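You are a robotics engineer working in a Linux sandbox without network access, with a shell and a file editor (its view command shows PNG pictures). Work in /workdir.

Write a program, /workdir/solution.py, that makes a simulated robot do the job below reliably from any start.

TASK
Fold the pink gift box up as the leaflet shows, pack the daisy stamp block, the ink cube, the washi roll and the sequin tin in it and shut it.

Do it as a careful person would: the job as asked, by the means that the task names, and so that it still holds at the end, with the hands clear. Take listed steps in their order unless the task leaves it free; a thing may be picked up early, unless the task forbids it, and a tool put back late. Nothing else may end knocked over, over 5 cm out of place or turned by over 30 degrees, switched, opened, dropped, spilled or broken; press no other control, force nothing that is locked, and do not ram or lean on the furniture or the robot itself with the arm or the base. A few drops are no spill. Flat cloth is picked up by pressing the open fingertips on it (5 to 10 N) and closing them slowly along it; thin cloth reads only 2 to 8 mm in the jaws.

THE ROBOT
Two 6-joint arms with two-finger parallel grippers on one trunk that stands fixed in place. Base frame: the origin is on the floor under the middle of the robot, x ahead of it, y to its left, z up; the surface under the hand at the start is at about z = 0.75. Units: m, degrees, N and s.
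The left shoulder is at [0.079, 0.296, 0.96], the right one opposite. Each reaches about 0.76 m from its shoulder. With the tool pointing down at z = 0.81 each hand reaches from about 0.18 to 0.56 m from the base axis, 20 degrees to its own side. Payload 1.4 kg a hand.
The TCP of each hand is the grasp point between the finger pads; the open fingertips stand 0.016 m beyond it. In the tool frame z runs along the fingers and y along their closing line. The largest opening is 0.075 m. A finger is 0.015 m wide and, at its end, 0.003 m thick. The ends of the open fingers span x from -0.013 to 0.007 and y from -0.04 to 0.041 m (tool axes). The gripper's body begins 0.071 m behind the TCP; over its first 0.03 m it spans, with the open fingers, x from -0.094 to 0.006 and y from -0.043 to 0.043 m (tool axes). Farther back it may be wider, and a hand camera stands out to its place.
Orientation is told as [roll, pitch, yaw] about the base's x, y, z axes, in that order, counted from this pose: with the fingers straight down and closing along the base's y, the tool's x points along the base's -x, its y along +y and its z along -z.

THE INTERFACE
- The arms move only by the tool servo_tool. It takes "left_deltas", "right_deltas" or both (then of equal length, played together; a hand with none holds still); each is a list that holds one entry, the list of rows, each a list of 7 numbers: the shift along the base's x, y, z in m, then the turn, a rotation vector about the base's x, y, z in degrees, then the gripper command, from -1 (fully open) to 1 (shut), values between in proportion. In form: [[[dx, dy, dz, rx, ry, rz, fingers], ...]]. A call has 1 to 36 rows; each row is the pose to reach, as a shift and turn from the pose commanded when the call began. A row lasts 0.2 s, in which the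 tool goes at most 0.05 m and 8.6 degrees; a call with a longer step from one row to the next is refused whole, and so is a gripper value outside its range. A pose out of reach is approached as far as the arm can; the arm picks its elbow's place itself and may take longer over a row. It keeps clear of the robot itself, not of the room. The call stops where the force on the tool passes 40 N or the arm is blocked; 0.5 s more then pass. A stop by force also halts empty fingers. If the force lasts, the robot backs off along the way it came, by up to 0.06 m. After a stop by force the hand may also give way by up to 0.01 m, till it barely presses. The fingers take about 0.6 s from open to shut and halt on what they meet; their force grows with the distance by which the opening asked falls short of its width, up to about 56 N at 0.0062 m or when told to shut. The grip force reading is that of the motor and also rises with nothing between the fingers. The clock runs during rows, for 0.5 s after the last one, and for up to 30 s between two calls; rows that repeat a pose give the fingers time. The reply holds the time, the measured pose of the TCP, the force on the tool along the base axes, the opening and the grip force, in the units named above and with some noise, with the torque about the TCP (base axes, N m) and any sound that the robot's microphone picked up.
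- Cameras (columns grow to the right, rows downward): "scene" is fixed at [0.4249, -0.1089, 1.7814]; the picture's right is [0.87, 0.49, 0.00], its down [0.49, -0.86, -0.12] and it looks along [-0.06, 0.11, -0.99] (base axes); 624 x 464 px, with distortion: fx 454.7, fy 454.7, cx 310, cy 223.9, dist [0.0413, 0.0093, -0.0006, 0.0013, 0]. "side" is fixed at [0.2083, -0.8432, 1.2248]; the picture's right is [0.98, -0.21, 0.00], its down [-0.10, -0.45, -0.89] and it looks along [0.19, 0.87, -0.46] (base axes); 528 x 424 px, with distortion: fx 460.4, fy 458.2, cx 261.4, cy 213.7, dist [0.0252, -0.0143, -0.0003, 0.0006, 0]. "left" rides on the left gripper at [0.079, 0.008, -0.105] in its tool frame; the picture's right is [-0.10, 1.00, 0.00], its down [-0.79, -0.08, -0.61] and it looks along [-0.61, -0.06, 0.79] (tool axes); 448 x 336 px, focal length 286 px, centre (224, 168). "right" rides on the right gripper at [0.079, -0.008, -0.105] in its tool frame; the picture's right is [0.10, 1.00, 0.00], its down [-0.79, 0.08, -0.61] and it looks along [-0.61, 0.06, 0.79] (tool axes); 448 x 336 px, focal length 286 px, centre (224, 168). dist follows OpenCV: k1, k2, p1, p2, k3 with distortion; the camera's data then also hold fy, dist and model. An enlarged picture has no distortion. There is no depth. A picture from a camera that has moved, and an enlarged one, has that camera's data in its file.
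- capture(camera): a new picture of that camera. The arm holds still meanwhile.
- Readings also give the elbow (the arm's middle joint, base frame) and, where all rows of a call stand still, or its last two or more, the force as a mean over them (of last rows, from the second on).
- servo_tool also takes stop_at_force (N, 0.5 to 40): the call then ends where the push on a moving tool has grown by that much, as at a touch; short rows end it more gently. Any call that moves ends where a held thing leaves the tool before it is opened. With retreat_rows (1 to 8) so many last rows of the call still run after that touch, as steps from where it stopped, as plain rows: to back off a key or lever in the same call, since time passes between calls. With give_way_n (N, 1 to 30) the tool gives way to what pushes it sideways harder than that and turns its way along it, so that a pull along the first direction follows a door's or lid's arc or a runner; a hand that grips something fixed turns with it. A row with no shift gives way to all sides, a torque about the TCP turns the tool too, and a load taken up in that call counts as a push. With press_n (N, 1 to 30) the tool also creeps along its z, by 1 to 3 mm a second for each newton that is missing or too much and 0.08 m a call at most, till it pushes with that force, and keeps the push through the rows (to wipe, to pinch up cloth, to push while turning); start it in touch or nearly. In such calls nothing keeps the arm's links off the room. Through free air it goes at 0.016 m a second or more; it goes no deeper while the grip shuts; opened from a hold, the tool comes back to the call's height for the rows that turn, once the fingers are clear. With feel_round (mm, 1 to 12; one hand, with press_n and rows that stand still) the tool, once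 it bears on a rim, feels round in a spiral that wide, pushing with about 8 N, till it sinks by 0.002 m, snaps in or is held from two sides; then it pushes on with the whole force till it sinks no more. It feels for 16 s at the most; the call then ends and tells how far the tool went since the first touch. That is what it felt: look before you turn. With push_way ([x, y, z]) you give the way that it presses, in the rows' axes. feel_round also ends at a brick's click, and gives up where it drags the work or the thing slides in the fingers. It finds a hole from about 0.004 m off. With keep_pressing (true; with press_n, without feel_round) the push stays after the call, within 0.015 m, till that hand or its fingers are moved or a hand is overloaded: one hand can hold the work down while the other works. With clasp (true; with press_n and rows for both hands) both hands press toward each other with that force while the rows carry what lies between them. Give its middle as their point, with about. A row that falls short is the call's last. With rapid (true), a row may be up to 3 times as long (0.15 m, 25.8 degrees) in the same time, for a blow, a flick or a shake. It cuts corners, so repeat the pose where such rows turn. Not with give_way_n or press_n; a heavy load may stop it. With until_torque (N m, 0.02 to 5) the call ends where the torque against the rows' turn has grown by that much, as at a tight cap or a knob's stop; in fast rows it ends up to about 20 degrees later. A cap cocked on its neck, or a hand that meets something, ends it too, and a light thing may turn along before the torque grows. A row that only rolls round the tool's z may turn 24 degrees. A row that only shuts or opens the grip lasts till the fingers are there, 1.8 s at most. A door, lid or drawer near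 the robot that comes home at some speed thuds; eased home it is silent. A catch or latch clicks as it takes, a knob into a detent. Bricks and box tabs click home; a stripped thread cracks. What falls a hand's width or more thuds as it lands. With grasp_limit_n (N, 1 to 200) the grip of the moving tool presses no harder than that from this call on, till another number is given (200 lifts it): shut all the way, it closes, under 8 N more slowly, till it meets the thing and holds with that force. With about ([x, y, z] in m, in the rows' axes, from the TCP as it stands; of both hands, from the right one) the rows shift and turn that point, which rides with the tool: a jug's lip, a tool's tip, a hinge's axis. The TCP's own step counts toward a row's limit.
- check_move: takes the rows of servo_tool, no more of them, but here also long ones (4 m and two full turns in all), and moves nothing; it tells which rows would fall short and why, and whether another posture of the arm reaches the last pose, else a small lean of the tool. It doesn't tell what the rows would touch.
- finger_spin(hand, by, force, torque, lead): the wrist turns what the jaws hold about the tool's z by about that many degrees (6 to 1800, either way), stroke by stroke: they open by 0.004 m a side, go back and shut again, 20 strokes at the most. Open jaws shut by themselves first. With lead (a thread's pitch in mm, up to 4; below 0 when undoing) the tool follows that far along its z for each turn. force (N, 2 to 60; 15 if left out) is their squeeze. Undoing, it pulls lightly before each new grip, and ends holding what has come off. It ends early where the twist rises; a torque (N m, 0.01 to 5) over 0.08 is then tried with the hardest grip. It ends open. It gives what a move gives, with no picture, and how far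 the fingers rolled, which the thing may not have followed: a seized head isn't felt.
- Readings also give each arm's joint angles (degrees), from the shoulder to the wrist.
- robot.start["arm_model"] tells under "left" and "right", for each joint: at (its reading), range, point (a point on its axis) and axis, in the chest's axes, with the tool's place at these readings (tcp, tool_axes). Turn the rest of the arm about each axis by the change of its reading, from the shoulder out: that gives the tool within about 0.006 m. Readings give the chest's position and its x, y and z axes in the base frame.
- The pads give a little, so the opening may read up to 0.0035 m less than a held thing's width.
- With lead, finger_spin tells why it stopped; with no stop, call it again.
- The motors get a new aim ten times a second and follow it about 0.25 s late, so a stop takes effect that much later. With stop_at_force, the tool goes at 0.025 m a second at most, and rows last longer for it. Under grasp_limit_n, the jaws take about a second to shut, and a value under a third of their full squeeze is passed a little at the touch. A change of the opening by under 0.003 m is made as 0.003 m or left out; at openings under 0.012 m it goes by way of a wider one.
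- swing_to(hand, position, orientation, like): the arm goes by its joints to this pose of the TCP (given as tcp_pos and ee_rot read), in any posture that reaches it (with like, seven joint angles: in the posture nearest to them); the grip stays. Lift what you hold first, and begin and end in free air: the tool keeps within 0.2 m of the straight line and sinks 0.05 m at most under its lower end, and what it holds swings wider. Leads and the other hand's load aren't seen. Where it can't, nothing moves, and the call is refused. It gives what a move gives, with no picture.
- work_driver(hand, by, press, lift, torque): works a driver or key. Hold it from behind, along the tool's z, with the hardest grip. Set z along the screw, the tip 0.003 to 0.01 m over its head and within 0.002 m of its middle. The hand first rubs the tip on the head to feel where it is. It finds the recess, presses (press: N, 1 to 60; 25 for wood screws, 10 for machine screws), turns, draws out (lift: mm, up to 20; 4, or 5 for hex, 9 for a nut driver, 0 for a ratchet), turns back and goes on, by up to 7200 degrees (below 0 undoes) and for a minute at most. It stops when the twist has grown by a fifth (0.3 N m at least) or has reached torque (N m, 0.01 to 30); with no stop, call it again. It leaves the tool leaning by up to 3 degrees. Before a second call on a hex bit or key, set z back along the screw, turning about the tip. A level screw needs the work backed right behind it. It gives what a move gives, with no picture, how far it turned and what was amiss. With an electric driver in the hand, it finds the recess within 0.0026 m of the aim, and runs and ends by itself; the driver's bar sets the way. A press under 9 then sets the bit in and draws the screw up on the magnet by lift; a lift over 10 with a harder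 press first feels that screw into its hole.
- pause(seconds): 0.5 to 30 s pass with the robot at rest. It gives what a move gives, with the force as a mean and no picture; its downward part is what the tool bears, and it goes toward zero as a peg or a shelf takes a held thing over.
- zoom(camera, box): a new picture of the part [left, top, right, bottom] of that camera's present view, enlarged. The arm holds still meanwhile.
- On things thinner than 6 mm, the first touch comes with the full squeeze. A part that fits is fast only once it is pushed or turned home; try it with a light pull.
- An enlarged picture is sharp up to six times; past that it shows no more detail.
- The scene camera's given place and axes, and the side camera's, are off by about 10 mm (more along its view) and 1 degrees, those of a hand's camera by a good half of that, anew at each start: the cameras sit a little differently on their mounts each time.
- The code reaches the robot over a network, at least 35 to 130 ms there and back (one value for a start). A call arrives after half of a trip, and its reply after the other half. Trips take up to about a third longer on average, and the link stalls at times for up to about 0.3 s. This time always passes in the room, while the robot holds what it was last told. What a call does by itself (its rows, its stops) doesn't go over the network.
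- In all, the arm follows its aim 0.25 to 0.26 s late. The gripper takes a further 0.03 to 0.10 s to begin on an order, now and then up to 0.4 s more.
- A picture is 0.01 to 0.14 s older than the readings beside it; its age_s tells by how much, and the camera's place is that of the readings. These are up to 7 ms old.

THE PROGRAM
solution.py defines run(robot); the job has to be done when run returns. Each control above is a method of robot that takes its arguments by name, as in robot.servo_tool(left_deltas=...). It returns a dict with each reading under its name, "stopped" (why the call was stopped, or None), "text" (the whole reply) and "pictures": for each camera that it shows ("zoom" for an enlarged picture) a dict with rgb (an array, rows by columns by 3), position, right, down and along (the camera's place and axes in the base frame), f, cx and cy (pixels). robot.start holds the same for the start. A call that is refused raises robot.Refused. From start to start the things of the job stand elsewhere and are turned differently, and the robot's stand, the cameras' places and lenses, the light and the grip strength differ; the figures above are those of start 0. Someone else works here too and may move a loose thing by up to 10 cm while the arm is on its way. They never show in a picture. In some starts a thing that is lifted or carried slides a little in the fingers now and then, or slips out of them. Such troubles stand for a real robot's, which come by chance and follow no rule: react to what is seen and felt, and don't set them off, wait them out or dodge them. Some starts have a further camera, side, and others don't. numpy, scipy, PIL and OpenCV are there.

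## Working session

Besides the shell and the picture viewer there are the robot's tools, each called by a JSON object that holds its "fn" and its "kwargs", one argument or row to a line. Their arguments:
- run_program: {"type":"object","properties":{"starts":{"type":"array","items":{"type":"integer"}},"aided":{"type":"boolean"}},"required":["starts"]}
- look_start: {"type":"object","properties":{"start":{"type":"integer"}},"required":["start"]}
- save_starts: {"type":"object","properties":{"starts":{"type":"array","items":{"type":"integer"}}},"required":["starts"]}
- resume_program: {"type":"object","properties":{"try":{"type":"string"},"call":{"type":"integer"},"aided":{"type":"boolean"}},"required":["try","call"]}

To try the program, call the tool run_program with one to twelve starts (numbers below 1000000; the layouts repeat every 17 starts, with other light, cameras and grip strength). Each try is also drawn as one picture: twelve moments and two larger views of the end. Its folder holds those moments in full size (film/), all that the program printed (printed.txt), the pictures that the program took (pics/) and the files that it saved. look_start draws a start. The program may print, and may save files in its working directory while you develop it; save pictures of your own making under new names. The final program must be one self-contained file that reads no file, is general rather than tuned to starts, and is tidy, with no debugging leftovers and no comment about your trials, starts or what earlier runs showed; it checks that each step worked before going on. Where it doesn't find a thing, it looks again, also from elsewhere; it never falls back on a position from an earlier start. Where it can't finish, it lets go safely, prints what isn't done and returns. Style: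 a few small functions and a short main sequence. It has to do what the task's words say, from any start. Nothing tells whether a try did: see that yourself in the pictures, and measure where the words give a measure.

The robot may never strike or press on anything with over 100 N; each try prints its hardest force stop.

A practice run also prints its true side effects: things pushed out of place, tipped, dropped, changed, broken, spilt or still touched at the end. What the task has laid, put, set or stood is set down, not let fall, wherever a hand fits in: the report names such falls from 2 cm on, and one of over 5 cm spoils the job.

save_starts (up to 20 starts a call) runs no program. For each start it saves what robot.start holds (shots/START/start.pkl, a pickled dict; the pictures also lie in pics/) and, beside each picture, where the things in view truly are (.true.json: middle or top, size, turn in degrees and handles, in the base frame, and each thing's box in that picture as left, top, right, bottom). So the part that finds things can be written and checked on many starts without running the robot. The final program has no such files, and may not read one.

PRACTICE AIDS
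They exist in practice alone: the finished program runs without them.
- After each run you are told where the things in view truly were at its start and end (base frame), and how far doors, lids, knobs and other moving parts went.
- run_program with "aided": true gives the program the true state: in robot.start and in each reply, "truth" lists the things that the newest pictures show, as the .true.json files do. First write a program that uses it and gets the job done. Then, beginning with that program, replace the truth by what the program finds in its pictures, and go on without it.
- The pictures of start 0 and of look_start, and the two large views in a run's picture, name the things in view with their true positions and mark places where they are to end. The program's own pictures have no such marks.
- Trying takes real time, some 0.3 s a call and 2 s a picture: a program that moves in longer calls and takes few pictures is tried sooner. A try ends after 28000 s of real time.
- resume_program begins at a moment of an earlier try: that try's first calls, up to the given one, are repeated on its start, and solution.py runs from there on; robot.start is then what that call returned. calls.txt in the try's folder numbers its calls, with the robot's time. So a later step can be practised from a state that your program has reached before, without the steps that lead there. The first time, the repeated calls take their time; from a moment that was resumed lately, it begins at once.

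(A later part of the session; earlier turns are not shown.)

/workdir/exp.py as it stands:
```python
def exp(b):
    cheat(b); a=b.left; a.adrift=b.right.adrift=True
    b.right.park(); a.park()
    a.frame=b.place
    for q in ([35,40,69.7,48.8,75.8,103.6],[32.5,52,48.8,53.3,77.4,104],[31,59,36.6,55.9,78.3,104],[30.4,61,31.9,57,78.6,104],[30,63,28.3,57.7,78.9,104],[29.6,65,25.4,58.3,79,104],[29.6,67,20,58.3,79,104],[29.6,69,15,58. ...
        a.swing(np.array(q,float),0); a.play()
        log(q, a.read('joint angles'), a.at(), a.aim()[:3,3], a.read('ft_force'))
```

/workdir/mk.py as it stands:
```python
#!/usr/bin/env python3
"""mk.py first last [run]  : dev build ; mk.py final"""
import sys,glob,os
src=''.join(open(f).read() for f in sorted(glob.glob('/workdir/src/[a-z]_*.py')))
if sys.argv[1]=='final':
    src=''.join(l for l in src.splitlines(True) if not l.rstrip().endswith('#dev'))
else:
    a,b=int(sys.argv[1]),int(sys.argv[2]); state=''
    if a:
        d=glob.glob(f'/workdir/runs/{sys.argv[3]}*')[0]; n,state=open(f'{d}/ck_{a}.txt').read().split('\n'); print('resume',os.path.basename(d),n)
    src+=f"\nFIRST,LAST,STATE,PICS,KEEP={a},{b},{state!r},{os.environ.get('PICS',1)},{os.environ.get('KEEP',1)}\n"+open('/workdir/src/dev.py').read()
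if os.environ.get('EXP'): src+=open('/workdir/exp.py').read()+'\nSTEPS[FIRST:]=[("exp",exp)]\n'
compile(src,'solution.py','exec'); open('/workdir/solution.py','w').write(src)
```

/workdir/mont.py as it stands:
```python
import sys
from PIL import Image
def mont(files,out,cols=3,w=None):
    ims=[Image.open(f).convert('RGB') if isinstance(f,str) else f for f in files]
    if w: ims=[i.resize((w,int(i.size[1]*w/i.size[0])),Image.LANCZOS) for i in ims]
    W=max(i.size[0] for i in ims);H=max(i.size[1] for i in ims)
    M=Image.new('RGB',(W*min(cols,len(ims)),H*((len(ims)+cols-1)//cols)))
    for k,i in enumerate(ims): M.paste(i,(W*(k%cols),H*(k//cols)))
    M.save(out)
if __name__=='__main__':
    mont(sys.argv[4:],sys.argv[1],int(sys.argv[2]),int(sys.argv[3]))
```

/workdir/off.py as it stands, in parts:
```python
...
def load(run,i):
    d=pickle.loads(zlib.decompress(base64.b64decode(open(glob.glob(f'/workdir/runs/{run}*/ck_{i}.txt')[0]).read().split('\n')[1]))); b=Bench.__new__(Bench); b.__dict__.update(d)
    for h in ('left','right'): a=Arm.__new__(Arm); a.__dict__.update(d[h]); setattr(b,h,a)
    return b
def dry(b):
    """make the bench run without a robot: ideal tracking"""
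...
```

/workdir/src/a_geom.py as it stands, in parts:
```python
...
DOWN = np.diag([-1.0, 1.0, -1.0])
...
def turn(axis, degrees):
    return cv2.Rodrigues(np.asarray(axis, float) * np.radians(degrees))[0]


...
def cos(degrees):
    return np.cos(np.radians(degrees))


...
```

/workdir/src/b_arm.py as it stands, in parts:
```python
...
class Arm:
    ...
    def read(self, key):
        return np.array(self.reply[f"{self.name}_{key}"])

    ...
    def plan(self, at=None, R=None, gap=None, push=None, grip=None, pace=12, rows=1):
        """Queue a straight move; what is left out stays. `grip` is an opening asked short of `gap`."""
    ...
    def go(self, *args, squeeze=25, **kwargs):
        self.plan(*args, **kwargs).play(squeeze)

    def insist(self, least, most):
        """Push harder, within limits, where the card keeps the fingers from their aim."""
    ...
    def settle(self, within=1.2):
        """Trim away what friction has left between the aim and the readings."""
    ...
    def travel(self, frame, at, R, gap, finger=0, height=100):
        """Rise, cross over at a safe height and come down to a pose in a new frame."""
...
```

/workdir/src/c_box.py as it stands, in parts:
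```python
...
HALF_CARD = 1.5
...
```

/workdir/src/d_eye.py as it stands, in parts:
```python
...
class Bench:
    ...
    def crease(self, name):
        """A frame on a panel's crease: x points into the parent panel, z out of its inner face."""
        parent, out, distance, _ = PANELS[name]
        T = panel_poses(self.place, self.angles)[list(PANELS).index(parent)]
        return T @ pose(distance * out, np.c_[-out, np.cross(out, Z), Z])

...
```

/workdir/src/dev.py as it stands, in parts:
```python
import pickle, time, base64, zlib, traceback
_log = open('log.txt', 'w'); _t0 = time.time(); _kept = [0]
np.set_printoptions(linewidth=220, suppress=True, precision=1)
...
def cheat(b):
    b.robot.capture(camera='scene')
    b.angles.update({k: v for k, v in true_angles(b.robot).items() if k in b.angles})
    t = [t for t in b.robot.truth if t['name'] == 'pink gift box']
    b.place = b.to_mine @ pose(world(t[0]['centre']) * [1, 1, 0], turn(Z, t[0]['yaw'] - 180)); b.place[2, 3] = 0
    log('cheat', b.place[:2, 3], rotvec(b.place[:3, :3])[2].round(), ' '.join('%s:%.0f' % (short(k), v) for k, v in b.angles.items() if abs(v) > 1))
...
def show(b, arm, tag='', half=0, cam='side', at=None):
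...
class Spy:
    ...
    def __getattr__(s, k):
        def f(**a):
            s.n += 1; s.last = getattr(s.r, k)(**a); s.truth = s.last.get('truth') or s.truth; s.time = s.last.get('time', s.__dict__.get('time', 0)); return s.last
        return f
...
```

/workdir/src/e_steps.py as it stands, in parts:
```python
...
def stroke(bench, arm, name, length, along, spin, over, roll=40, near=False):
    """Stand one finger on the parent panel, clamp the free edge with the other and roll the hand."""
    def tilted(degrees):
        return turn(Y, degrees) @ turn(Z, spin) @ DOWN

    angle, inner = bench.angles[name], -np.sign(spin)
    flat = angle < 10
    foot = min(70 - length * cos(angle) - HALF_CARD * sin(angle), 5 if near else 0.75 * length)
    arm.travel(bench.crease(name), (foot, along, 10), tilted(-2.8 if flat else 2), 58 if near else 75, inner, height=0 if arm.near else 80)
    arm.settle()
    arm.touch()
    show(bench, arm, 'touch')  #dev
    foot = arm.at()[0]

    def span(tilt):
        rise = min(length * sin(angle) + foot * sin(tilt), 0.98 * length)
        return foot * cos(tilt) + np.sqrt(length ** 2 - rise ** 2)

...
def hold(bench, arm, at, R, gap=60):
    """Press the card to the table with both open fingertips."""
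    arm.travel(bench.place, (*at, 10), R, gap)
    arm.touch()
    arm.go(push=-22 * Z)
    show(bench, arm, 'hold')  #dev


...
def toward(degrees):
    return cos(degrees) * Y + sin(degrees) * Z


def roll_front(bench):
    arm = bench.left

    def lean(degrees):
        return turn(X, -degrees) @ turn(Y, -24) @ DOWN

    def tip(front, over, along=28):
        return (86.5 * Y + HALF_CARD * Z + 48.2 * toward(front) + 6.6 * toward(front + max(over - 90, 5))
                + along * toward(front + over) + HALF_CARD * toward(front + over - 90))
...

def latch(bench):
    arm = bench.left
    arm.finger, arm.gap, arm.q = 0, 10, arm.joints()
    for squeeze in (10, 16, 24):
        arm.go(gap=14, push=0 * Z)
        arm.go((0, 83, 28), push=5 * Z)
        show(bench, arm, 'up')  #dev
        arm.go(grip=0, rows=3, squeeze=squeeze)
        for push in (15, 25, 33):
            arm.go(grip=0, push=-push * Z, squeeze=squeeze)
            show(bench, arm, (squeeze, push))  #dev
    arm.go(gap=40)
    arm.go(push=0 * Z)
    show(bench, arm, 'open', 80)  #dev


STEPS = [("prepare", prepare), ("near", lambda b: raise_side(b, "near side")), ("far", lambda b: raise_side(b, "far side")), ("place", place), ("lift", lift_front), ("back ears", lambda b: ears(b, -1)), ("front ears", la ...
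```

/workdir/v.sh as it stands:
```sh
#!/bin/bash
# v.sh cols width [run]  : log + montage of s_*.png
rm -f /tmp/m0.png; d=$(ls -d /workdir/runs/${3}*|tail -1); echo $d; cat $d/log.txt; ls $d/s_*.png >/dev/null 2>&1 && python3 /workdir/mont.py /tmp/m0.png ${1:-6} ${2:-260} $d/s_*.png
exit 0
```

```bash
cd /workdir
python3 - <<'E'
s=open('src/e_steps.py').read()
s=s.replace("""    arm.travel(bench.crease(name), (foot, along, 10), tilted(-2.8 if flat else 2), 58 if near else 75, inner, height=0 if arm.near else 80)
""","""    arm.travel(bench.crease(name), (foot - 18 * (name == "front"), along, 10), tilted(-2.8 if flat else 2), 58 if near else 75, inner, height=0 if arm.near else 80)
    arm.go((foot, along, 10), pace=6)
""")
i=s.index("def roll_front(bench):"); j=s.index("def latch(")
s=s[:i]+'''def crease_front(bench):
    cheat(bench); bench.right.near = False  #dev
    stroke(bench, bench.right, "inner", 45.2, -12, 90, 160)
    cheat(bench)  #dev
    stroke(bench, bench.right, "front", 56.5, -12, 90, 0, 52)


def lean(degrees):
    return turn(X, -degrees) @ turn(Y, -24) @ DOWN


def roll_front(bench):
    arm, hinge = bench.left, 86.5 * Y + HALF_CARD * Z
    hold(bench, bench.right, (-25, -35), turn(X, 22) @ DOWN, 4)
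    cheat(bench)  #dev
    arm.travel(bench.place, (0, 165, 25), lean(50), 70, 1)
    arm.plan((0, 150, 12)).go((0, 120, 12), pace=8)
    arm.settle(2)
    show(bench, arm, 'under', 80)  #dev
    for front in (45, 60, 72, 82):
        arm.go(hinge + 36 * toward(front) + 3 * toward(front - 90), push=front / 25 * toward(front + 90))
        arm.insist((-1, -7, -3), (1, 0, 5))
        show(bench, arm, (front, (arm.push @ arm.frame[:3, :3]).round().tolist()))  #dev
    arm.go(gap=44)
    arm.finger = -1
    show(bench, arm, 'over', 80)  #dev
    for over, tilt, clear in ((185, 26, 3), (198, 15, 7), (211, 6, 7), (225, 0, 6)):
        at = hinge + 54 * toward(88) + 34 * toward(over) + HALF_CARD * toward(over - 90)
        arm.go(at, lean(tilt), clear + (90 - at[1]) / cos(tilt), push=None if over > 185 else -3 * Z)
        arm.insist((-1, -2, -20), (1, 3, 0))
        show(bench, arm, (over, (arm.push @ arm.frame[:3, :3]).round().tolist()), 80 * (over in (198, 225)))  #dev
    arm.go(push=-12 * Z)
    show(bench, arm, 'pushed')  #dev
    arm.go(grip=0, rows=5, squeeze=25)
    show(bench, arm, 'squeezed')  #dev


'''+s[j:].replace('("front", roll_front)','("crease", crease_front), ("front", roll_front)')
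open('src/e_steps.py','w').write(s)
E
cat > /tmp/t.py <<'E'
exec(open('off.py').read())
b=dry(load('042',7)); b.right.near=False
crease_front(b); roll_front(b)
E
python3 - < /tmp/t.py; ./mk.py 7 8 042
```

```text
resume 042_start9 266
```

{"fn": "resume_program", "kwargs": {
  "try": "042_start9",
  "call": 266,
  "aided": true
}}

```text
start 9: the program ran to its end; ended at 682 s after 79 calls; force stops 0; side effects: kit box is still touched; kit box right front ear is still touched; picture: runs/048_start9/film.png
truly, at the start (base frame, m): pink gift box middle [0.398, -0.153, 0.751], turned -177.0 degrees; daisy stamp block middle [0.499, 0.195, 0.768], turned -88.0 degrees; pink gift box inside top [0.398, -0.155, 0.753], turned -177.0 degrees; ink cube middle [0.497, 0.115, 0.768], turned -98.0 degrees; washi roll middle [0.409, 0.198, 0.768], turned 88.0 degrees; sequin tin middle [0.407, 0.118, 0.767], turned -82.0 degrees; order board middle [0.453, 0.156, 0.754], turned -92.0 degrees; pink gift box right front ear middle [0.272, -0.047, 0.751], turned to -0.0 degrees (shut 90.0, open 0.0); pink gift box right side middle [0.278, -0.16, 0.751], turned to 0.0 degrees (shut 90.0, open 0.0); pink gift box front wall middle [0.392, -0.043, 0.751], turned to -0.0 degrees (shut 90.0, open 0.0); pink gift box wall top middle [0.391, -0.015, 0.751], turned to -0.0 degrees (shut 90.0, open 0.0); pink gift box inner wall middle [0.389, 0.012, 0.751], turned to 0.0 degrees (shut 90.0, open 0.0); pink gift box right back ear middle [0.284, -0.27, 0.751], turned to 0.0 degrees (shut 90.0, open 0.0); pink gift box back wall middle [0.404, -0.264, 0.751], turned to -0.0 degrees (shut 90.0, open 0.0); pink gift box left front ear middle [0.513, -0.035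, 0.751], turned to -0.0 degrees (shut 90.0, open 0.0); pink gift box left side middle [0.519, -0.147, 0.751], turned to 0.0 degrees (shut 90.0, open 0.0)
truly, at the end (base frame, m): pink gift box middle [0.407, -0.232, 0.751], turned 168.0 degrees; daisy stamp block middle [0.499, 0.195, 0.768], turned -88.0 degrees; pink gift box inside top [0.407, -0.233, 0.753], turned 168.0 degrees; ink cube middle [0.497, 0.115, 0.768], turned -98.0 degrees; washi roll middle [0.409, 0.198, 0.768], turned 88.0 degrees; sequin tin middle [0.407, 0.118, 0.767], turned -82.0 degrees; pink gift box front wall middle [0.429, -0.123, 0.752], turned to 0.0 degrees (shut 90.0, open 0.0); pink gift box right front ear middle [0.354, -0.129, 0.78], turned to 77.8 degrees (shut 90.0, open 0.0); pink gift box wall top middle [0.435, -0.096, 0.752], turned to -0.1 degrees (shut 90.0, open 0.0); pink gift box right back ear middle [0.317, -0.299, 0.78], turned to 88.2 degrees (shut 90.0, open 0.0); pink gift box right side middle [0.308, -0.211, 0.775], turned to 79.1 degrees (shut 90.0, open 0.0); pink gift box inner wall middle [0.44, -0.071, 0.759], turned to 18.4 degrees (shut 90.0, open 0.0); pink gift box back wall middle [0.385, -0.34, 0.751], turned to 0.0 degrees (shut 90.0, open 0.0); pink gift box left front ear middle [0.494, -0.163, 0.779], turned to 86.3 degrees (shut 90.0, open 0.0); pink gift box left back ear middle [0.461, -0.33, 0.779], turned to 86.0 degrees (shut 90.0, open 0.0); pink gift box left side middle [0.505, -0.252, 0.775], turned to 81.8 degrees (shut 90.0, open 0.0)
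truly, parts that move: pink gift box right front ear turns from 90 (shut) to 0 (open) degrees: -0 at the start, -0 to 77.8 on the way, 77.8 at the end; pink gift box right side turns from 90 (shut) to 0 (open) degrees: 0 at the start, 0 to 79.1 on the way, 79.1 at the end; pink gift box front wall turns from 90 (shut) to 0 (open) degrees: -0 at the start, -1.8 to 0.4 on the way, 0 at the end; pink gift box wall top turns from 90 (shut) to 0 (open) degrees: -0 at the start, -3.8 to 0.1 on the way, -0.1 at the end; pink gift box inner wall turns from 90 (shut) to 0 (open) degrees: 0 at the start, 0 to 34.3 on the way, 18.4 at the end; pink gift box right back ear turns from 90 (shut) to 0 (open) degrees: 0 at the start, 0 to 88.3 on the way, 88.2 at the end; pink gift box back wall turns from 90 (shut) to 0 (open) degrees: -0 at the start, -0.1 to 0.1 on the way, 0 at the end; pink gift box left front ear turns from 90 (shut) to 0 (open) degrees: -0 at the start, -0 to 86.4 on the way, 86.3 at the end
```

```bash
cd /workdir && ./v.sh 5 300
```

```text
/workdir/runs/048_start9
cheat [ 395.  -217.4] -11.0 inner:41 fs:82 ffe:86 fbe:86 ns:79 nfe:-1 nbe:88
touch r [ 34 -12   2] e [0 0 0] F [0 1 4] Ty-0.0 o75/0 box [ 0 -1  1  0  0] fbe:86 ffe:86 fs:82 front:-2 inner:10 nbe:88 nfe:78 ns:79 top:-4
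clamp r [ 35 -13   3] e [ 1 -2  1] F [-2  0 22] Ty-0.7 o67/0 box [ 0 -1  1  0  0] front:0 inner:5 top:-0
roll r [ 34 -15   3] e [ 0 -3  1] F [ 0  0 27] Ty-0.1 o25/0 box [1 0 1 0 0] inner:22
shut r [ 30 -14   7] e [-4 -3  4] F [-1 -1 27] Ty-0.0 o14/0 box [1 0 1 0 0] 
held r [ 30 -14   7] e [-4 -3  4] F [-1 -1 27] Ty-0.0 o14/0 box [1 0 1 0 0] 
off r [ 29 -10  57] e [-5  2 -3] F [ 1 -2 -1] Ty0.0 o75/0 box [1 0 1 0 0] 
cheat [ 396.  -217.4] -11.0 inner:22 fs:82 ffe:86 fbe:86 ns:79 nfe:78 nbe:88
touch r [ 13 -11   5] e [0 0 0] F [ 0 -1  3] Ty0.1 o75/0 box [  1 -13   1  -1   0] front:-1 inner:6 top:-3
clamp r [  1 -14   2] e [ 1 -2  4] F [ 1 -1 26] Ty-0.0 o56/8 box [  1 -13   1  -1   0] front:0 inner:3
roll r [  3 -16   3] e [ 3 -4  5] F [ 3 -2 30] Ty-0.4 o56/0 box [  1 -13   1  -1   0] inner:18 top:-0
off r [ 12 -10  58] e [-2  2 -2] F [ 3 -2  0] Ty0.0 o75/0 box [  1 -12   1  -1   0] 
== done 7 crease call 295 sim 627 real 69
hold r [-28 -33   7] e [-1  2  2] F [-1  0 26] Ty-0.0 o3/0 box [  1 -12   0  -1   0] 
cheat [ 395.  -229.4] -12.0 inner:22 fs:82 ffe:86 fbe:86 ns:79 nfe:77 nbe:88
under l [  1 120  13] e [1 0 1] F [ 2 -1 -1] Ty-0.0 o70/0 box [0 0 0 0 0] 
(45, [-0.0, 0.0, -0.0]) l [  1 108  33] e [ 1 -6  8] F [ 0  0 -1] Ty-0.0 o70/0 box [0 0 0 0 0] 
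(60, [1.0, -0.0, 0.0]) l [  1 102  37] e [ 1 -5  5] F [ 0  0 -1] Ty0.0 o70/0 box [0 0 0 0 0] 
(72, [0.0, 0.0, 0.0]) l [-2 92 41] e [-2 -9  7] F [-1  1 -1] Ty-0.0 o70/0 box [0 0 0 0 0] 
(82, [0.0, -0.0, 0.0]) l [-2 87 38] e [-2 -8  1] F [-2  1  0] Ty-0.0 o70/0 box [0 0 0 0 0] 
over l [ 2 66 72] e [ 1 -1  2] F [ 0 -1  1] Ty0.1 o45/0 box [0 0 0 0 0] 
(185, [1.0, -2.0, -0.0]) l [-1 58 42] e [ -1   3 -12] F [-1  1 -1] Ty-0.0 o42/0 box [0 0 0 0 0] 
(198, [-0.0, 1.0, -0.0]) l [ 0 55 48] e [0 0 2] F [-1  1  0] Ty-0.0 o42/0 box [0 0 0 0 0] 
(211, [-0.0, -0.0, 0.0]) l [ 1 60 37] e [ 1  2 -2] F [-1  0  0] Ty-0.0 o39/0 box [0 0 0 0 0] 
(225, [0.0, 0.0, 0.0]) l [-6 69 20] e [ -5   5 -12] F [ 3 -2  0] Ty0.1 o33/0 box [0 0 0 0 0] 
pushed l [-15  76   6] e [-15  13 -27] F [ 2 -1  8] Ty0.0 o33/1 box [0 0 0 0 0] 
squeezed l [-22  66   5] e [-22   2 -28] F [-2  0  7] Ty0.1 o0/29 box [0 0 0 0 0] 
== done 8 front call 345 sim 682 real 132
```

```bash
cd /workdir && python3 - <<'E'
s=open('src/e_steps.py').read()
s=s.replace("""(foot - 18 * (name == "front"), along, 10)""","""(foot - 20 * (name == "front" or not flat), along, 10)""")
s=s.replace("""    cheat(bench)  #dev
    stroke(bench, bench.right, "front", 56.5, -12, 90, 0, 52)
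""","""    cheat(bench); assert bench.angles['inner'] > 70  #dev
    stroke(bench, bench.right, "front", 56.5, -12, 90, 0, 52)
    cheat(bench); assert bench.angles['front'] > 15  #dev
""")
open('src/e_steps.py','w').write(s)
E
./mk.py 7 8 042
```

```text
resume 042_start9 266
```

{"fn": "resume_program", "kwargs": {
  "try": "042_start9",
  "call": 266,
  "aided": true
}}

```text
start 9: the program ran to its end; ended at 666 s after 61 calls; force stops 0; side effects: kit box is still touched; kit box front is still touched; picture: runs/049_start9/film.png
truly, at the start (base frame, m): pink gift box middle [0.398, -0.153, 0.751], turned -177.0 degrees; daisy stamp block middle [0.499, 0.195, 0.768], turned -88.0 degrees; pink gift box inside top [0.398, -0.155, 0.753], turned -177.0 degrees; ink cube middle [0.497, 0.115, 0.768], turned -98.0 degrees; washi roll middle [0.409, 0.198, 0.768], turned 88.0 degrees; sequin tin middle [0.407, 0.118, 0.767], turned -82.0 degrees; order board middle [0.453, 0.156, 0.754], turned -92.0 degrees; pink gift box right front ear middle [0.272, -0.047, 0.751], turned to -0.0 degrees (shut 90.0, open 0.0); pink gift box right side middle [0.278, -0.16, 0.751], turned to 0.0 degrees (shut 90.0, open 0.0); pink gift box front wall middle [0.392, -0.043, 0.751], turned to -0.0 degrees (shut 90.0, open 0.0); pink gift box wall top middle [0.391, -0.015, 0.751], turned to -0.0 degrees (shut 90.0, open 0.0); pink gift box inner wall middle [0.389, 0.012, 0.751], turned to 0.0 degrees (shut 90.0, open 0.0); pink gift box right back ear middle [0.284, -0.27, 0.751], turned to 0.0 degrees (shut 90.0, open 0.0); pink gift box back wall middle [0.404, -0.264, 0.751], turned to -0.0 degrees (shut 90.0, open 0.0); pink gift box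 left front ear middle [0.513, -0.035, 0.751], turned to -0.0 degrees (shut 90.0, open 0.0); pink gift box left side middle [0.519, -0.147, 0.751], turned to 0.0 degrees (shut 90.0, open 0.0)
truly, at the end (base frame, m): pink gift box middle [0.406, -0.227, 0.751], turned 169.0 degrees; daisy stamp block middle [0.499, 0.195, 0.768], turned -88.0 degrees; pink gift box inside top [0.406, -0.229, 0.753], turned 169.0 degrees; ink cube middle [0.497, 0.115, 0.768], turned -98.0 degrees; washi roll middle [0.409, 0.198, 0.768], turned 88.0 degrees; sequin tin middle [0.407, 0.118, 0.767], turned -82.0 degrees; pink gift box inner wall middle [0.425, -0.133, 0.81], turned to 88.8 degrees (shut 90.0, open 0.0); pink gift box wall top middle [0.429, -0.115, 0.795], turned to 1.4 degrees (shut 90.0, open 0.0); pink gift box front wall middle [0.426, -0.129, 0.772], turned to 57.5 degrees (shut 90.0, open 0.0); pink gift box right back ear middle [0.315, -0.294, 0.781], turned to 88.1 degrees (shut 90.0, open 0.0); pink gift box back wall middle [0.384, -0.336, 0.752], turned to 0.0 degrees (shut 90.0, open 0.0); pink gift box right front ear middle [0.35, -0.125, 0.782], turned to 78.7 degrees (shut 90.0, open 0.0); pink gift box left front ear middle [0.493, -0.158, 0.779], turned to 86.2 degrees (shut 90.0, open 0.0); pink gift box right side middle [0.306, -0.207, 0.775], turned to 75.4 degrees (shut 90.0, open 0.0); pink gift box left back ear middle [0.461, -0.325, 0.779], turned to 85.9 degrees (shut 90.0, open 0.0); pink gift box left side middle [0.504, -0.247, 0.775], turned to 81.8 degrees (shut 90.0, open 0.0)
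truly, parts that move: pink gift box right front ear turns from 90 (shut) to 0 (open) degrees: -0 at the start, -0 to 80.3 on the way, 78.7 at the end; pink gift box right side turns from 90 (shut) to 0 (open) degrees: 0 at the start, 0 to 79.1 on the way, 75.4 at the end; pink gift box front wall turns from 90 (shut) to 0 (open) degrees: -0 at the start, -0 to 60.9 on the way, 57.5 at the end; pink gift box wall top turns from 90 (shut) to 0 (open) degrees: -0 at the start, -1.4 to 11.1 on the way, 1.4 at the end; pink gift box inner wall turns from 90 (shut) to 0 (open) degrees: 0 at the start, 0 to 148.1 on the way, 88.8 at the end; pink gift box right back ear turns from 90 (shut) to 0 (open) degrees: 0 at the start, 0 to 88.3 on the way, 88.1 at the end; pink gift box back wall turns from 90 (shut) to 0 (open) degrees: -0 at the start, -0 to -0 on the way, 0 at the end; pink gift box left front ear turns from 90 (shut) to 0 (open) degrees: -0 at the start, -0 to 86.4 on the way, 86.2 at the end
```

```bash
cd /workdir && ./v.sh 5 300
```

```text
/workdir/runs/049_start9
cheat [ 395.  -217.4] -11.0 inner:41 fs:82 ffe:86 fbe:86 ns:79 nfe:-1 nbe:88
touch r [ 33 -11   1] e [0 0 0] F [-1  1  6] Ty-0.2 o75/0 box [0 0 1 0 0] fbe:86 ffe:86 fs:82 inner:34 nbe:88 nfe:78 ns:79
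clamp r [ 33 -13   3] e [ 0 -1  2] F [-1  1 21] Ty-0.8 o67/0 box [0 0 1 0 0] inner:41
roll r [ 32 -14   3] e [-1 -3  2] F [ 0 -1 28] Ty-0.3 o28/0 box [0 0 1 0 0] inner:112 top:11
shut r [ 28 -14   6] e [-5 -2  5] F [-1 -1 28] Ty0.0 o12/2 box [0 0 1 0 0] inner:148 nfe:79 top:9
held r [ 28 -14   6] e [-5 -2  5] F [-1 -1 28] Ty0.0 o12/2 box [0 0 1 0 0] 
off r [ 29 -10  58] e [-5  2 -2] F [ 1 -2 -1] Ty0.0 o75/0 box [ 0 -1  1  0  0] inner:88 nfe:78 top:1
cheat [ 395.  -218.4] -11.0 top:1 inner:88 fs:82 ffe:86 fbe:86 ns:79 nfe:78 nbe:88
touch r [ 14 -12   1] e [0 0 0] F [1 0 4] Ty0.1 o75/0 box [0 0 1 0 0] 
clamp r [ 15 -15   3] e [ 2 -2  4] F [-2  1 26] Ty-0.6 o69/13 box [0 2 0 0 0] inner:90
TEXT ['stopped in row 20 (right hand): the held thing left the tool; the commanded pose is now the measured one']
roll r [  5 -14   3] e [-8 -2  5] F [-1 -1 28] Ty-0.2 o54/0 box [ 1 -3  1  0  0] front:32 inner:103 ns:77
off r [ 13 -10  54] e [-1  2 -6] F [ 2 -2  0] Ty-0.0 o75/0 box [ 0 -6  1  0  0] front:25 inner:89
cheat [ 394.  -224.4] -11.0 front:25 top:1 inner:89 fs:82 ffe:86 fbe:86 ns:77 nfe:78 nbe:88
== done 7 crease call 300 sim 634 real 86
hold r [-28 -34   7] e [-2  2  2] F [ 0 -1 27] Ty-0.0 o4/0 box [0 0 0 0 0] 
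cheat [ 394.  -224.4] -11.0 front:25 top:1 inner:89 fs:82 ffe:86 fbe:86 ns:77 nfe:78 nbe:88
under l [  0 121  10] e [ 0  1 -2] F [ 2 -1  0] Ty0.1 o70/1 box [0 0 0 0 0] front:28
(45, [-1.0, -0.0, 3.0]) l [  0 114  23] e [ 0  0 -2] F [ 1  0 -4] Ty-0.0 o70/2 box [0 0 0 0 0] front:44
(60, [-0.0, -3.0, 2.0]) l [  0 111  26] e [ 0  4 -5] F [ 1  3 -5] Ty-0.0 o70/2 box [0 0 0 0 0] front:53
TEXT ['stopped in row 1 (left hand): the arm was blocked (hand on something outside); the commanded pose is now the measured one']
FAILED front Stuck('the left arm was held up') 
```

```bash
cd /workdir && python3 - <<'E'
s=open('src/dev.py').read()
s=s.replace("s.n += 1; s.last = getattr(s.r, k)(**a);","""s.n += 1; prev = s.__dict__.get('last', {}); s.last = getattr(s.r, k)(**a)
            if k == 'servo_tool':
                h = 'left' if 'left_deltas' in a else 'right'
                print(s.n, h, s.last['time'], s.last['stopped'], '\\n', np.array(a[h + '_deltas'][0]) * [1e3, 1e3, 1e3, 1, 1, 1, 1], '\\n', *[s.last[h + '_' + x] for x in ('tcp_pos', 'ee_rot', 'joint angles', 'ft_force')], file=_rows, flush=True)
            pass;""")
s=s.replace("_log = open('log.txt', 'w');","_log = open('log.txt', 'w'); _rows = open('rows.txt', 'w');")
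open('src/dev.py','w').write(s)
E
./mk.py 8 8 049
```

```text
resume 049_start9 300
```

{"fn": "resume_program", "kwargs": {
  "try": "049_start9",
  "call": 300,
  "aided": true
}}

```text
start 9: the program ran to its end; ended at 687 s after 50 calls; force stops 0; side effects: kit box is still touched; kit box front is still touched; kit box inner is still touched; picture: runs/050_start9/film.png
truly, at the start (base frame, m): pink gift box middle [0.398, -0.153, 0.751], turned -177.0 degrees; daisy stamp block middle [0.499, 0.195, 0.768], turned -88.0 degrees; pink gift box inside top [0.398, -0.155, 0.753], turned -177.0 degrees; ink cube middle [0.497, 0.115, 0.768], turned -98.0 degrees; washi roll middle [0.409, 0.198, 0.768], turned 88.0 degrees; sequin tin middle [0.407, 0.118, 0.767], turned -82.0 degrees; order board middle [0.453, 0.156, 0.754], turned -92.0 degrees; pink gift box right front ear middle [0.272, -0.047, 0.751], turned to -0.0 degrees (shut 90.0, open 0.0); pink gift box right side middle [0.278, -0.16, 0.751], turned to 0.0 degrees (shut 90.0, open 0.0); pink gift box front wall middle [0.392, -0.043, 0.751], turned to -0.0 degrees (shut 90.0, open 0.0); pink gift box wall top middle [0.391, -0.015, 0.751], turned to -0.0 degrees (shut 90.0, open 0.0); pink gift box inner wall middle [0.389, 0.012, 0.751], turned to 0.0 degrees (shut 90.0, open 0.0); pink gift box right back ear middle [0.284, -0.27, 0.751], turned to 0.0 degrees (shut 90.0, open 0.0); pink gift box back wall middle [0.404, -0.264, 0.751], turned to -0.0 degrees (shut 90.0, open 0.0); pink gift box left front ear middle [0.513, -0.035, 0.751], turned to -0.0 degrees (shut 90.0, open 0.0); pink gift box left side middle [0.519, -0.147, 0.751], turned to 0.0 degrees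 (shut 90.0, open 0.0)
truly, at the end (base frame, m): pink gift box middle [0.406, -0.227, 0.751], turned 169.0 degrees; daisy stamp block middle [0.499, 0.195, 0.768], turned -88.0 degrees; pink gift box inside top [0.406, -0.229, 0.753], turned 169.0 degrees; ink cube middle [0.497, 0.115, 0.768], turned -98.0 degrees; washi roll middle [0.409, 0.198, 0.768], turned 88.0 degrees; sequin tin middle [0.407, 0.118, 0.767], turned -82.0 degrees; pink gift box front wall middle [0.423, -0.142, 0.776], turned to 90.5 degrees (shut 90.0, open 0.0); pink gift box inner wall middle [0.421, -0.153, 0.782], turned to 127.4 degrees (shut 90.0, open 0.0); pink gift box wall top middle [0.423, -0.144, 0.802], turned to 36.2 degrees (shut 90.0, open 0.0); pink gift box right front ear middle [0.356, -0.132, 0.777], turned to 89.9 degrees (shut 90.0, open 0.0); pink gift box right back ear middle [0.32, -0.295, 0.777], turned to 88.1 degrees (shut 90.0, open 0.0); pink gift box back wall middle [0.384, -0.335, 0.751], turned to 0.0 degrees (shut 90.0, open 0.0); pink gift box right side middle [0.311, -0.208, 0.776], turned to 87.6 degrees (shut 90.0, open 0.0); pink gift box left back ear middle [0.459, -0.324, 0.777], turned to 85.9 degrees (shut 90.0, open 0.0); pink gift box left side middle [0.502, -0.246, 0.776], turned to 87.7 degrees (shut 90.0, open 0.0); pink gift box lid middle [0.363, -0.439, 0.752], turned to -0.0 degrees (shut 90.0, open 0.0)
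truly, parts that move: pink gift box right front ear turns from 90 (shut) to 0 (open) degrees: -0 at the start, -0 to 108.9 on the way, 89.9 at the end; pink gift box right side turns from 90 (shut) to 0 (open) degrees: 0 at the start, 0 to 87.6 on the way, 87.6 at the end; pink gift box front wall turns from 90 (shut) to 0 (open) degrees: -0 at the start, -0 to 91.4 on the way, 90.5 at the end; pink gift box wall top turns from 90 (shut) to 0 (open) degrees: -0 at the start, -1.4 to 36.2 on the way, 36.2 at the end; pink gift box inner wall turns from 90 (shut) to 0 (open) degrees: 0 at the start, 0 to 148.1 on the way, 127.4 at the end; pink gift box right back ear turns from 90 (shut) to 0 (open) degrees: 0 at the start, 0 to 88.3 on the way, 88.1 at the end; pink gift box back wall turns from 90 (shut) to 0 (open) degrees: -0 at the start, -0 to -0 on the way, 0 at the end; pink gift box left front ear turns from 90 (shut) to 0 (open) degrees: -0 at the start, -0 to 97.5 on the way, 89.9 at the end
```

```bash
cd /workdir && ./v.sh 5 300; tail -n 22 runs/050*/rows.txt | cut -c1-170
```

```text
/workdir/runs/050_start9
hold r [-27 -32   7] e [-2  3  2] F [ 0  0 25] Ty-0.0 o4/0 box [0 0 0 0 0] fbe:86 ffe:86 fs:82 front:25 inner:89 nbe:88 nfe:78 ns:77 top:1
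cheat [ 394.  -224.4] -11.0 front:25 top:1 inner:89 fs:82 ffe:86 fbe:86 ns:77 nfe:78 nbe:88
under l [ -1 121  10] e [-1  1 -2] F [ 2 -2 -3] Ty0.1 o70/0 box [0 0 0 0 0] front:28
(45, [-1.0, 0.0, 3.0]) l [  0 114  21] e [ 0  0 -4] F [ 1  0 -5] Ty-0.0 o70/2 box [0 0 0 0 0] front:42
(60, [-1.0, -2.0, 3.0]) l [  0 111  25] e [ 0  4 -6] F [ 0  3 -5] Ty-0.0 o70/3 box [0 0 0 0 0] front:51
(72, [-0.0, -4.0, 2.0]) l [  0 106  27] e [ 0  6 -8] F [ 1  3 -4] Ty0.0 o70/2 box [0 0 0 0 0] front:60 nfe:80 ns:76
(82, [-0.0, -5.0, 2.0]) l [ -1 100  29] e [-1  5 -8] F [-1  4 -3] Ty-0.1 o70/3 box [0 0 0 0 0] front:72 nfe:84
over l [ 4 60 82] e [ 4 -6 11] F [0 3 2] Ty0.0 o45/1 box [0 0 0 0 0] ffe:98 front:91 inner:83 nfe:98
(185, [0.0, -2.0, -7.0]) l [ 7 55 60] e [7 0 6] F [-1  2  8] Ty0.1 o43/4 box [0 0 0 0 0] ffe:87 front:77 inner:96 nfe:93 ns:77
(198, [-1.0, 2.0, -5.0]) l [ 8 47 51] e [ 8 -9  5] F [0 0 7] Ty0.0 o42/2 box [0 0 0 0 0] ffe:89 front:88 inner:100 nfe:108 ns:83
(211, [-1.0, 3.0, -0.0]) l [ 4 58 30] e [  4   0 -10] F [ 3 -5  2] Ty0.0 o39/2 box [0 0 0 0 0] fs:86 front:90 inner:130 nfe:90 ns:86 top:9
(225, [-1.0, 3.0, -0.0]) l [ 2 61 34] e [ 2 -3  2] F [-3  0  2] Ty0.0 o33/2 box [0 0 0 0 0] inner:129 top:6
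pushed l [ 1 58 23] e [ 1 -6 -9] F [ 0 -1  9] Ty0.0 o33/2 box [0 0 0 0 0] inner:131 top:15
squeezed l [-2 59  5] e [ -2  -4 -27] F [1 0 7] Ty-0.1 o19/21 box [0 0 0 0 0] fs:88 inner:128 ns:88 top:36
== done 8 front call 350 sim 687 real 139
 [[ 6.3 -4.9  9.5 -1.4 -1.4  0.3 -0. ]] 
 [0.4116, -0.1663, 0.8052] [-11.1, -27.6, -4.5] [53.6, 62.6, 0.0, 51.5, 38.9, 102.5, 43.4] [1.3, -3.5, 0.7]
346 left 682.6 None 
 [[ 4.9 -7.   9.3 -1.8 -1.2  0.1 -0. ]] 
 [0.4127, -0.1673, 0.8059] [-11.3, -27.8, -4.4] [53.6, 62.6, 0.0, 51.5, 38.7, 102.6, 43.4] [2.3, -5.5, 1.8]
347 left 683.8 None 
 [[-0.2  0.7 -2.2  3.1 -0.5 -0.1  0. ]
 [-0.3  1.1 -4.3  6.2 -1.  -0.1  0.1]] 
 [0.4105, -0.1692, 0.8112] [-5.5, -28.3, -7.2] [55.1, 68.0, 0.0, 38.7, 49.4, 106.6, 42.9] [-2.7, 0.4, 1.9]
349 left 685.2 None 
 [[ -8.    4.7 -15.    1.5   1.9  -0.3   0.1]
 [-16.3   9.9 -29.5   3.    3.8  -0.7   0.1]
 [-24.7  15.4 -43.7   4.5   5.8  -0.9   0.1]
 [-33.4  21.3 -57.4   6.    7.7  -1.2   0.1]] 
 [0.4055, -0.1713, 0.7959] [-4.8, -27.3, -8.1] [55.5, 70.4, 0.0, 37.2, 49.6, 106.3, 43.0] [-0.6, -1.1, 9.2]
350 left 687.0 None 
 [[ 0.  0.  0.  0.  0.  0.  1.]
 [ 0.  0.  0.  0.  0. -0.  1.]
 [ 0.  0.  0.  0.  0. -0.  1.]
 [ 0.  0.  0.  0.  0. -0.  1.]
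 [ 0.  0.  0.  0.  0. -0.  1.]] 
 [0.4025, -0.1692, 0.778] [-3.6, -26.8, -8.5] [55.8, 72.0, 0.0, 37.9, 48.6, 106.7, 43.2] [1.3, 0.0, 7.3]
```

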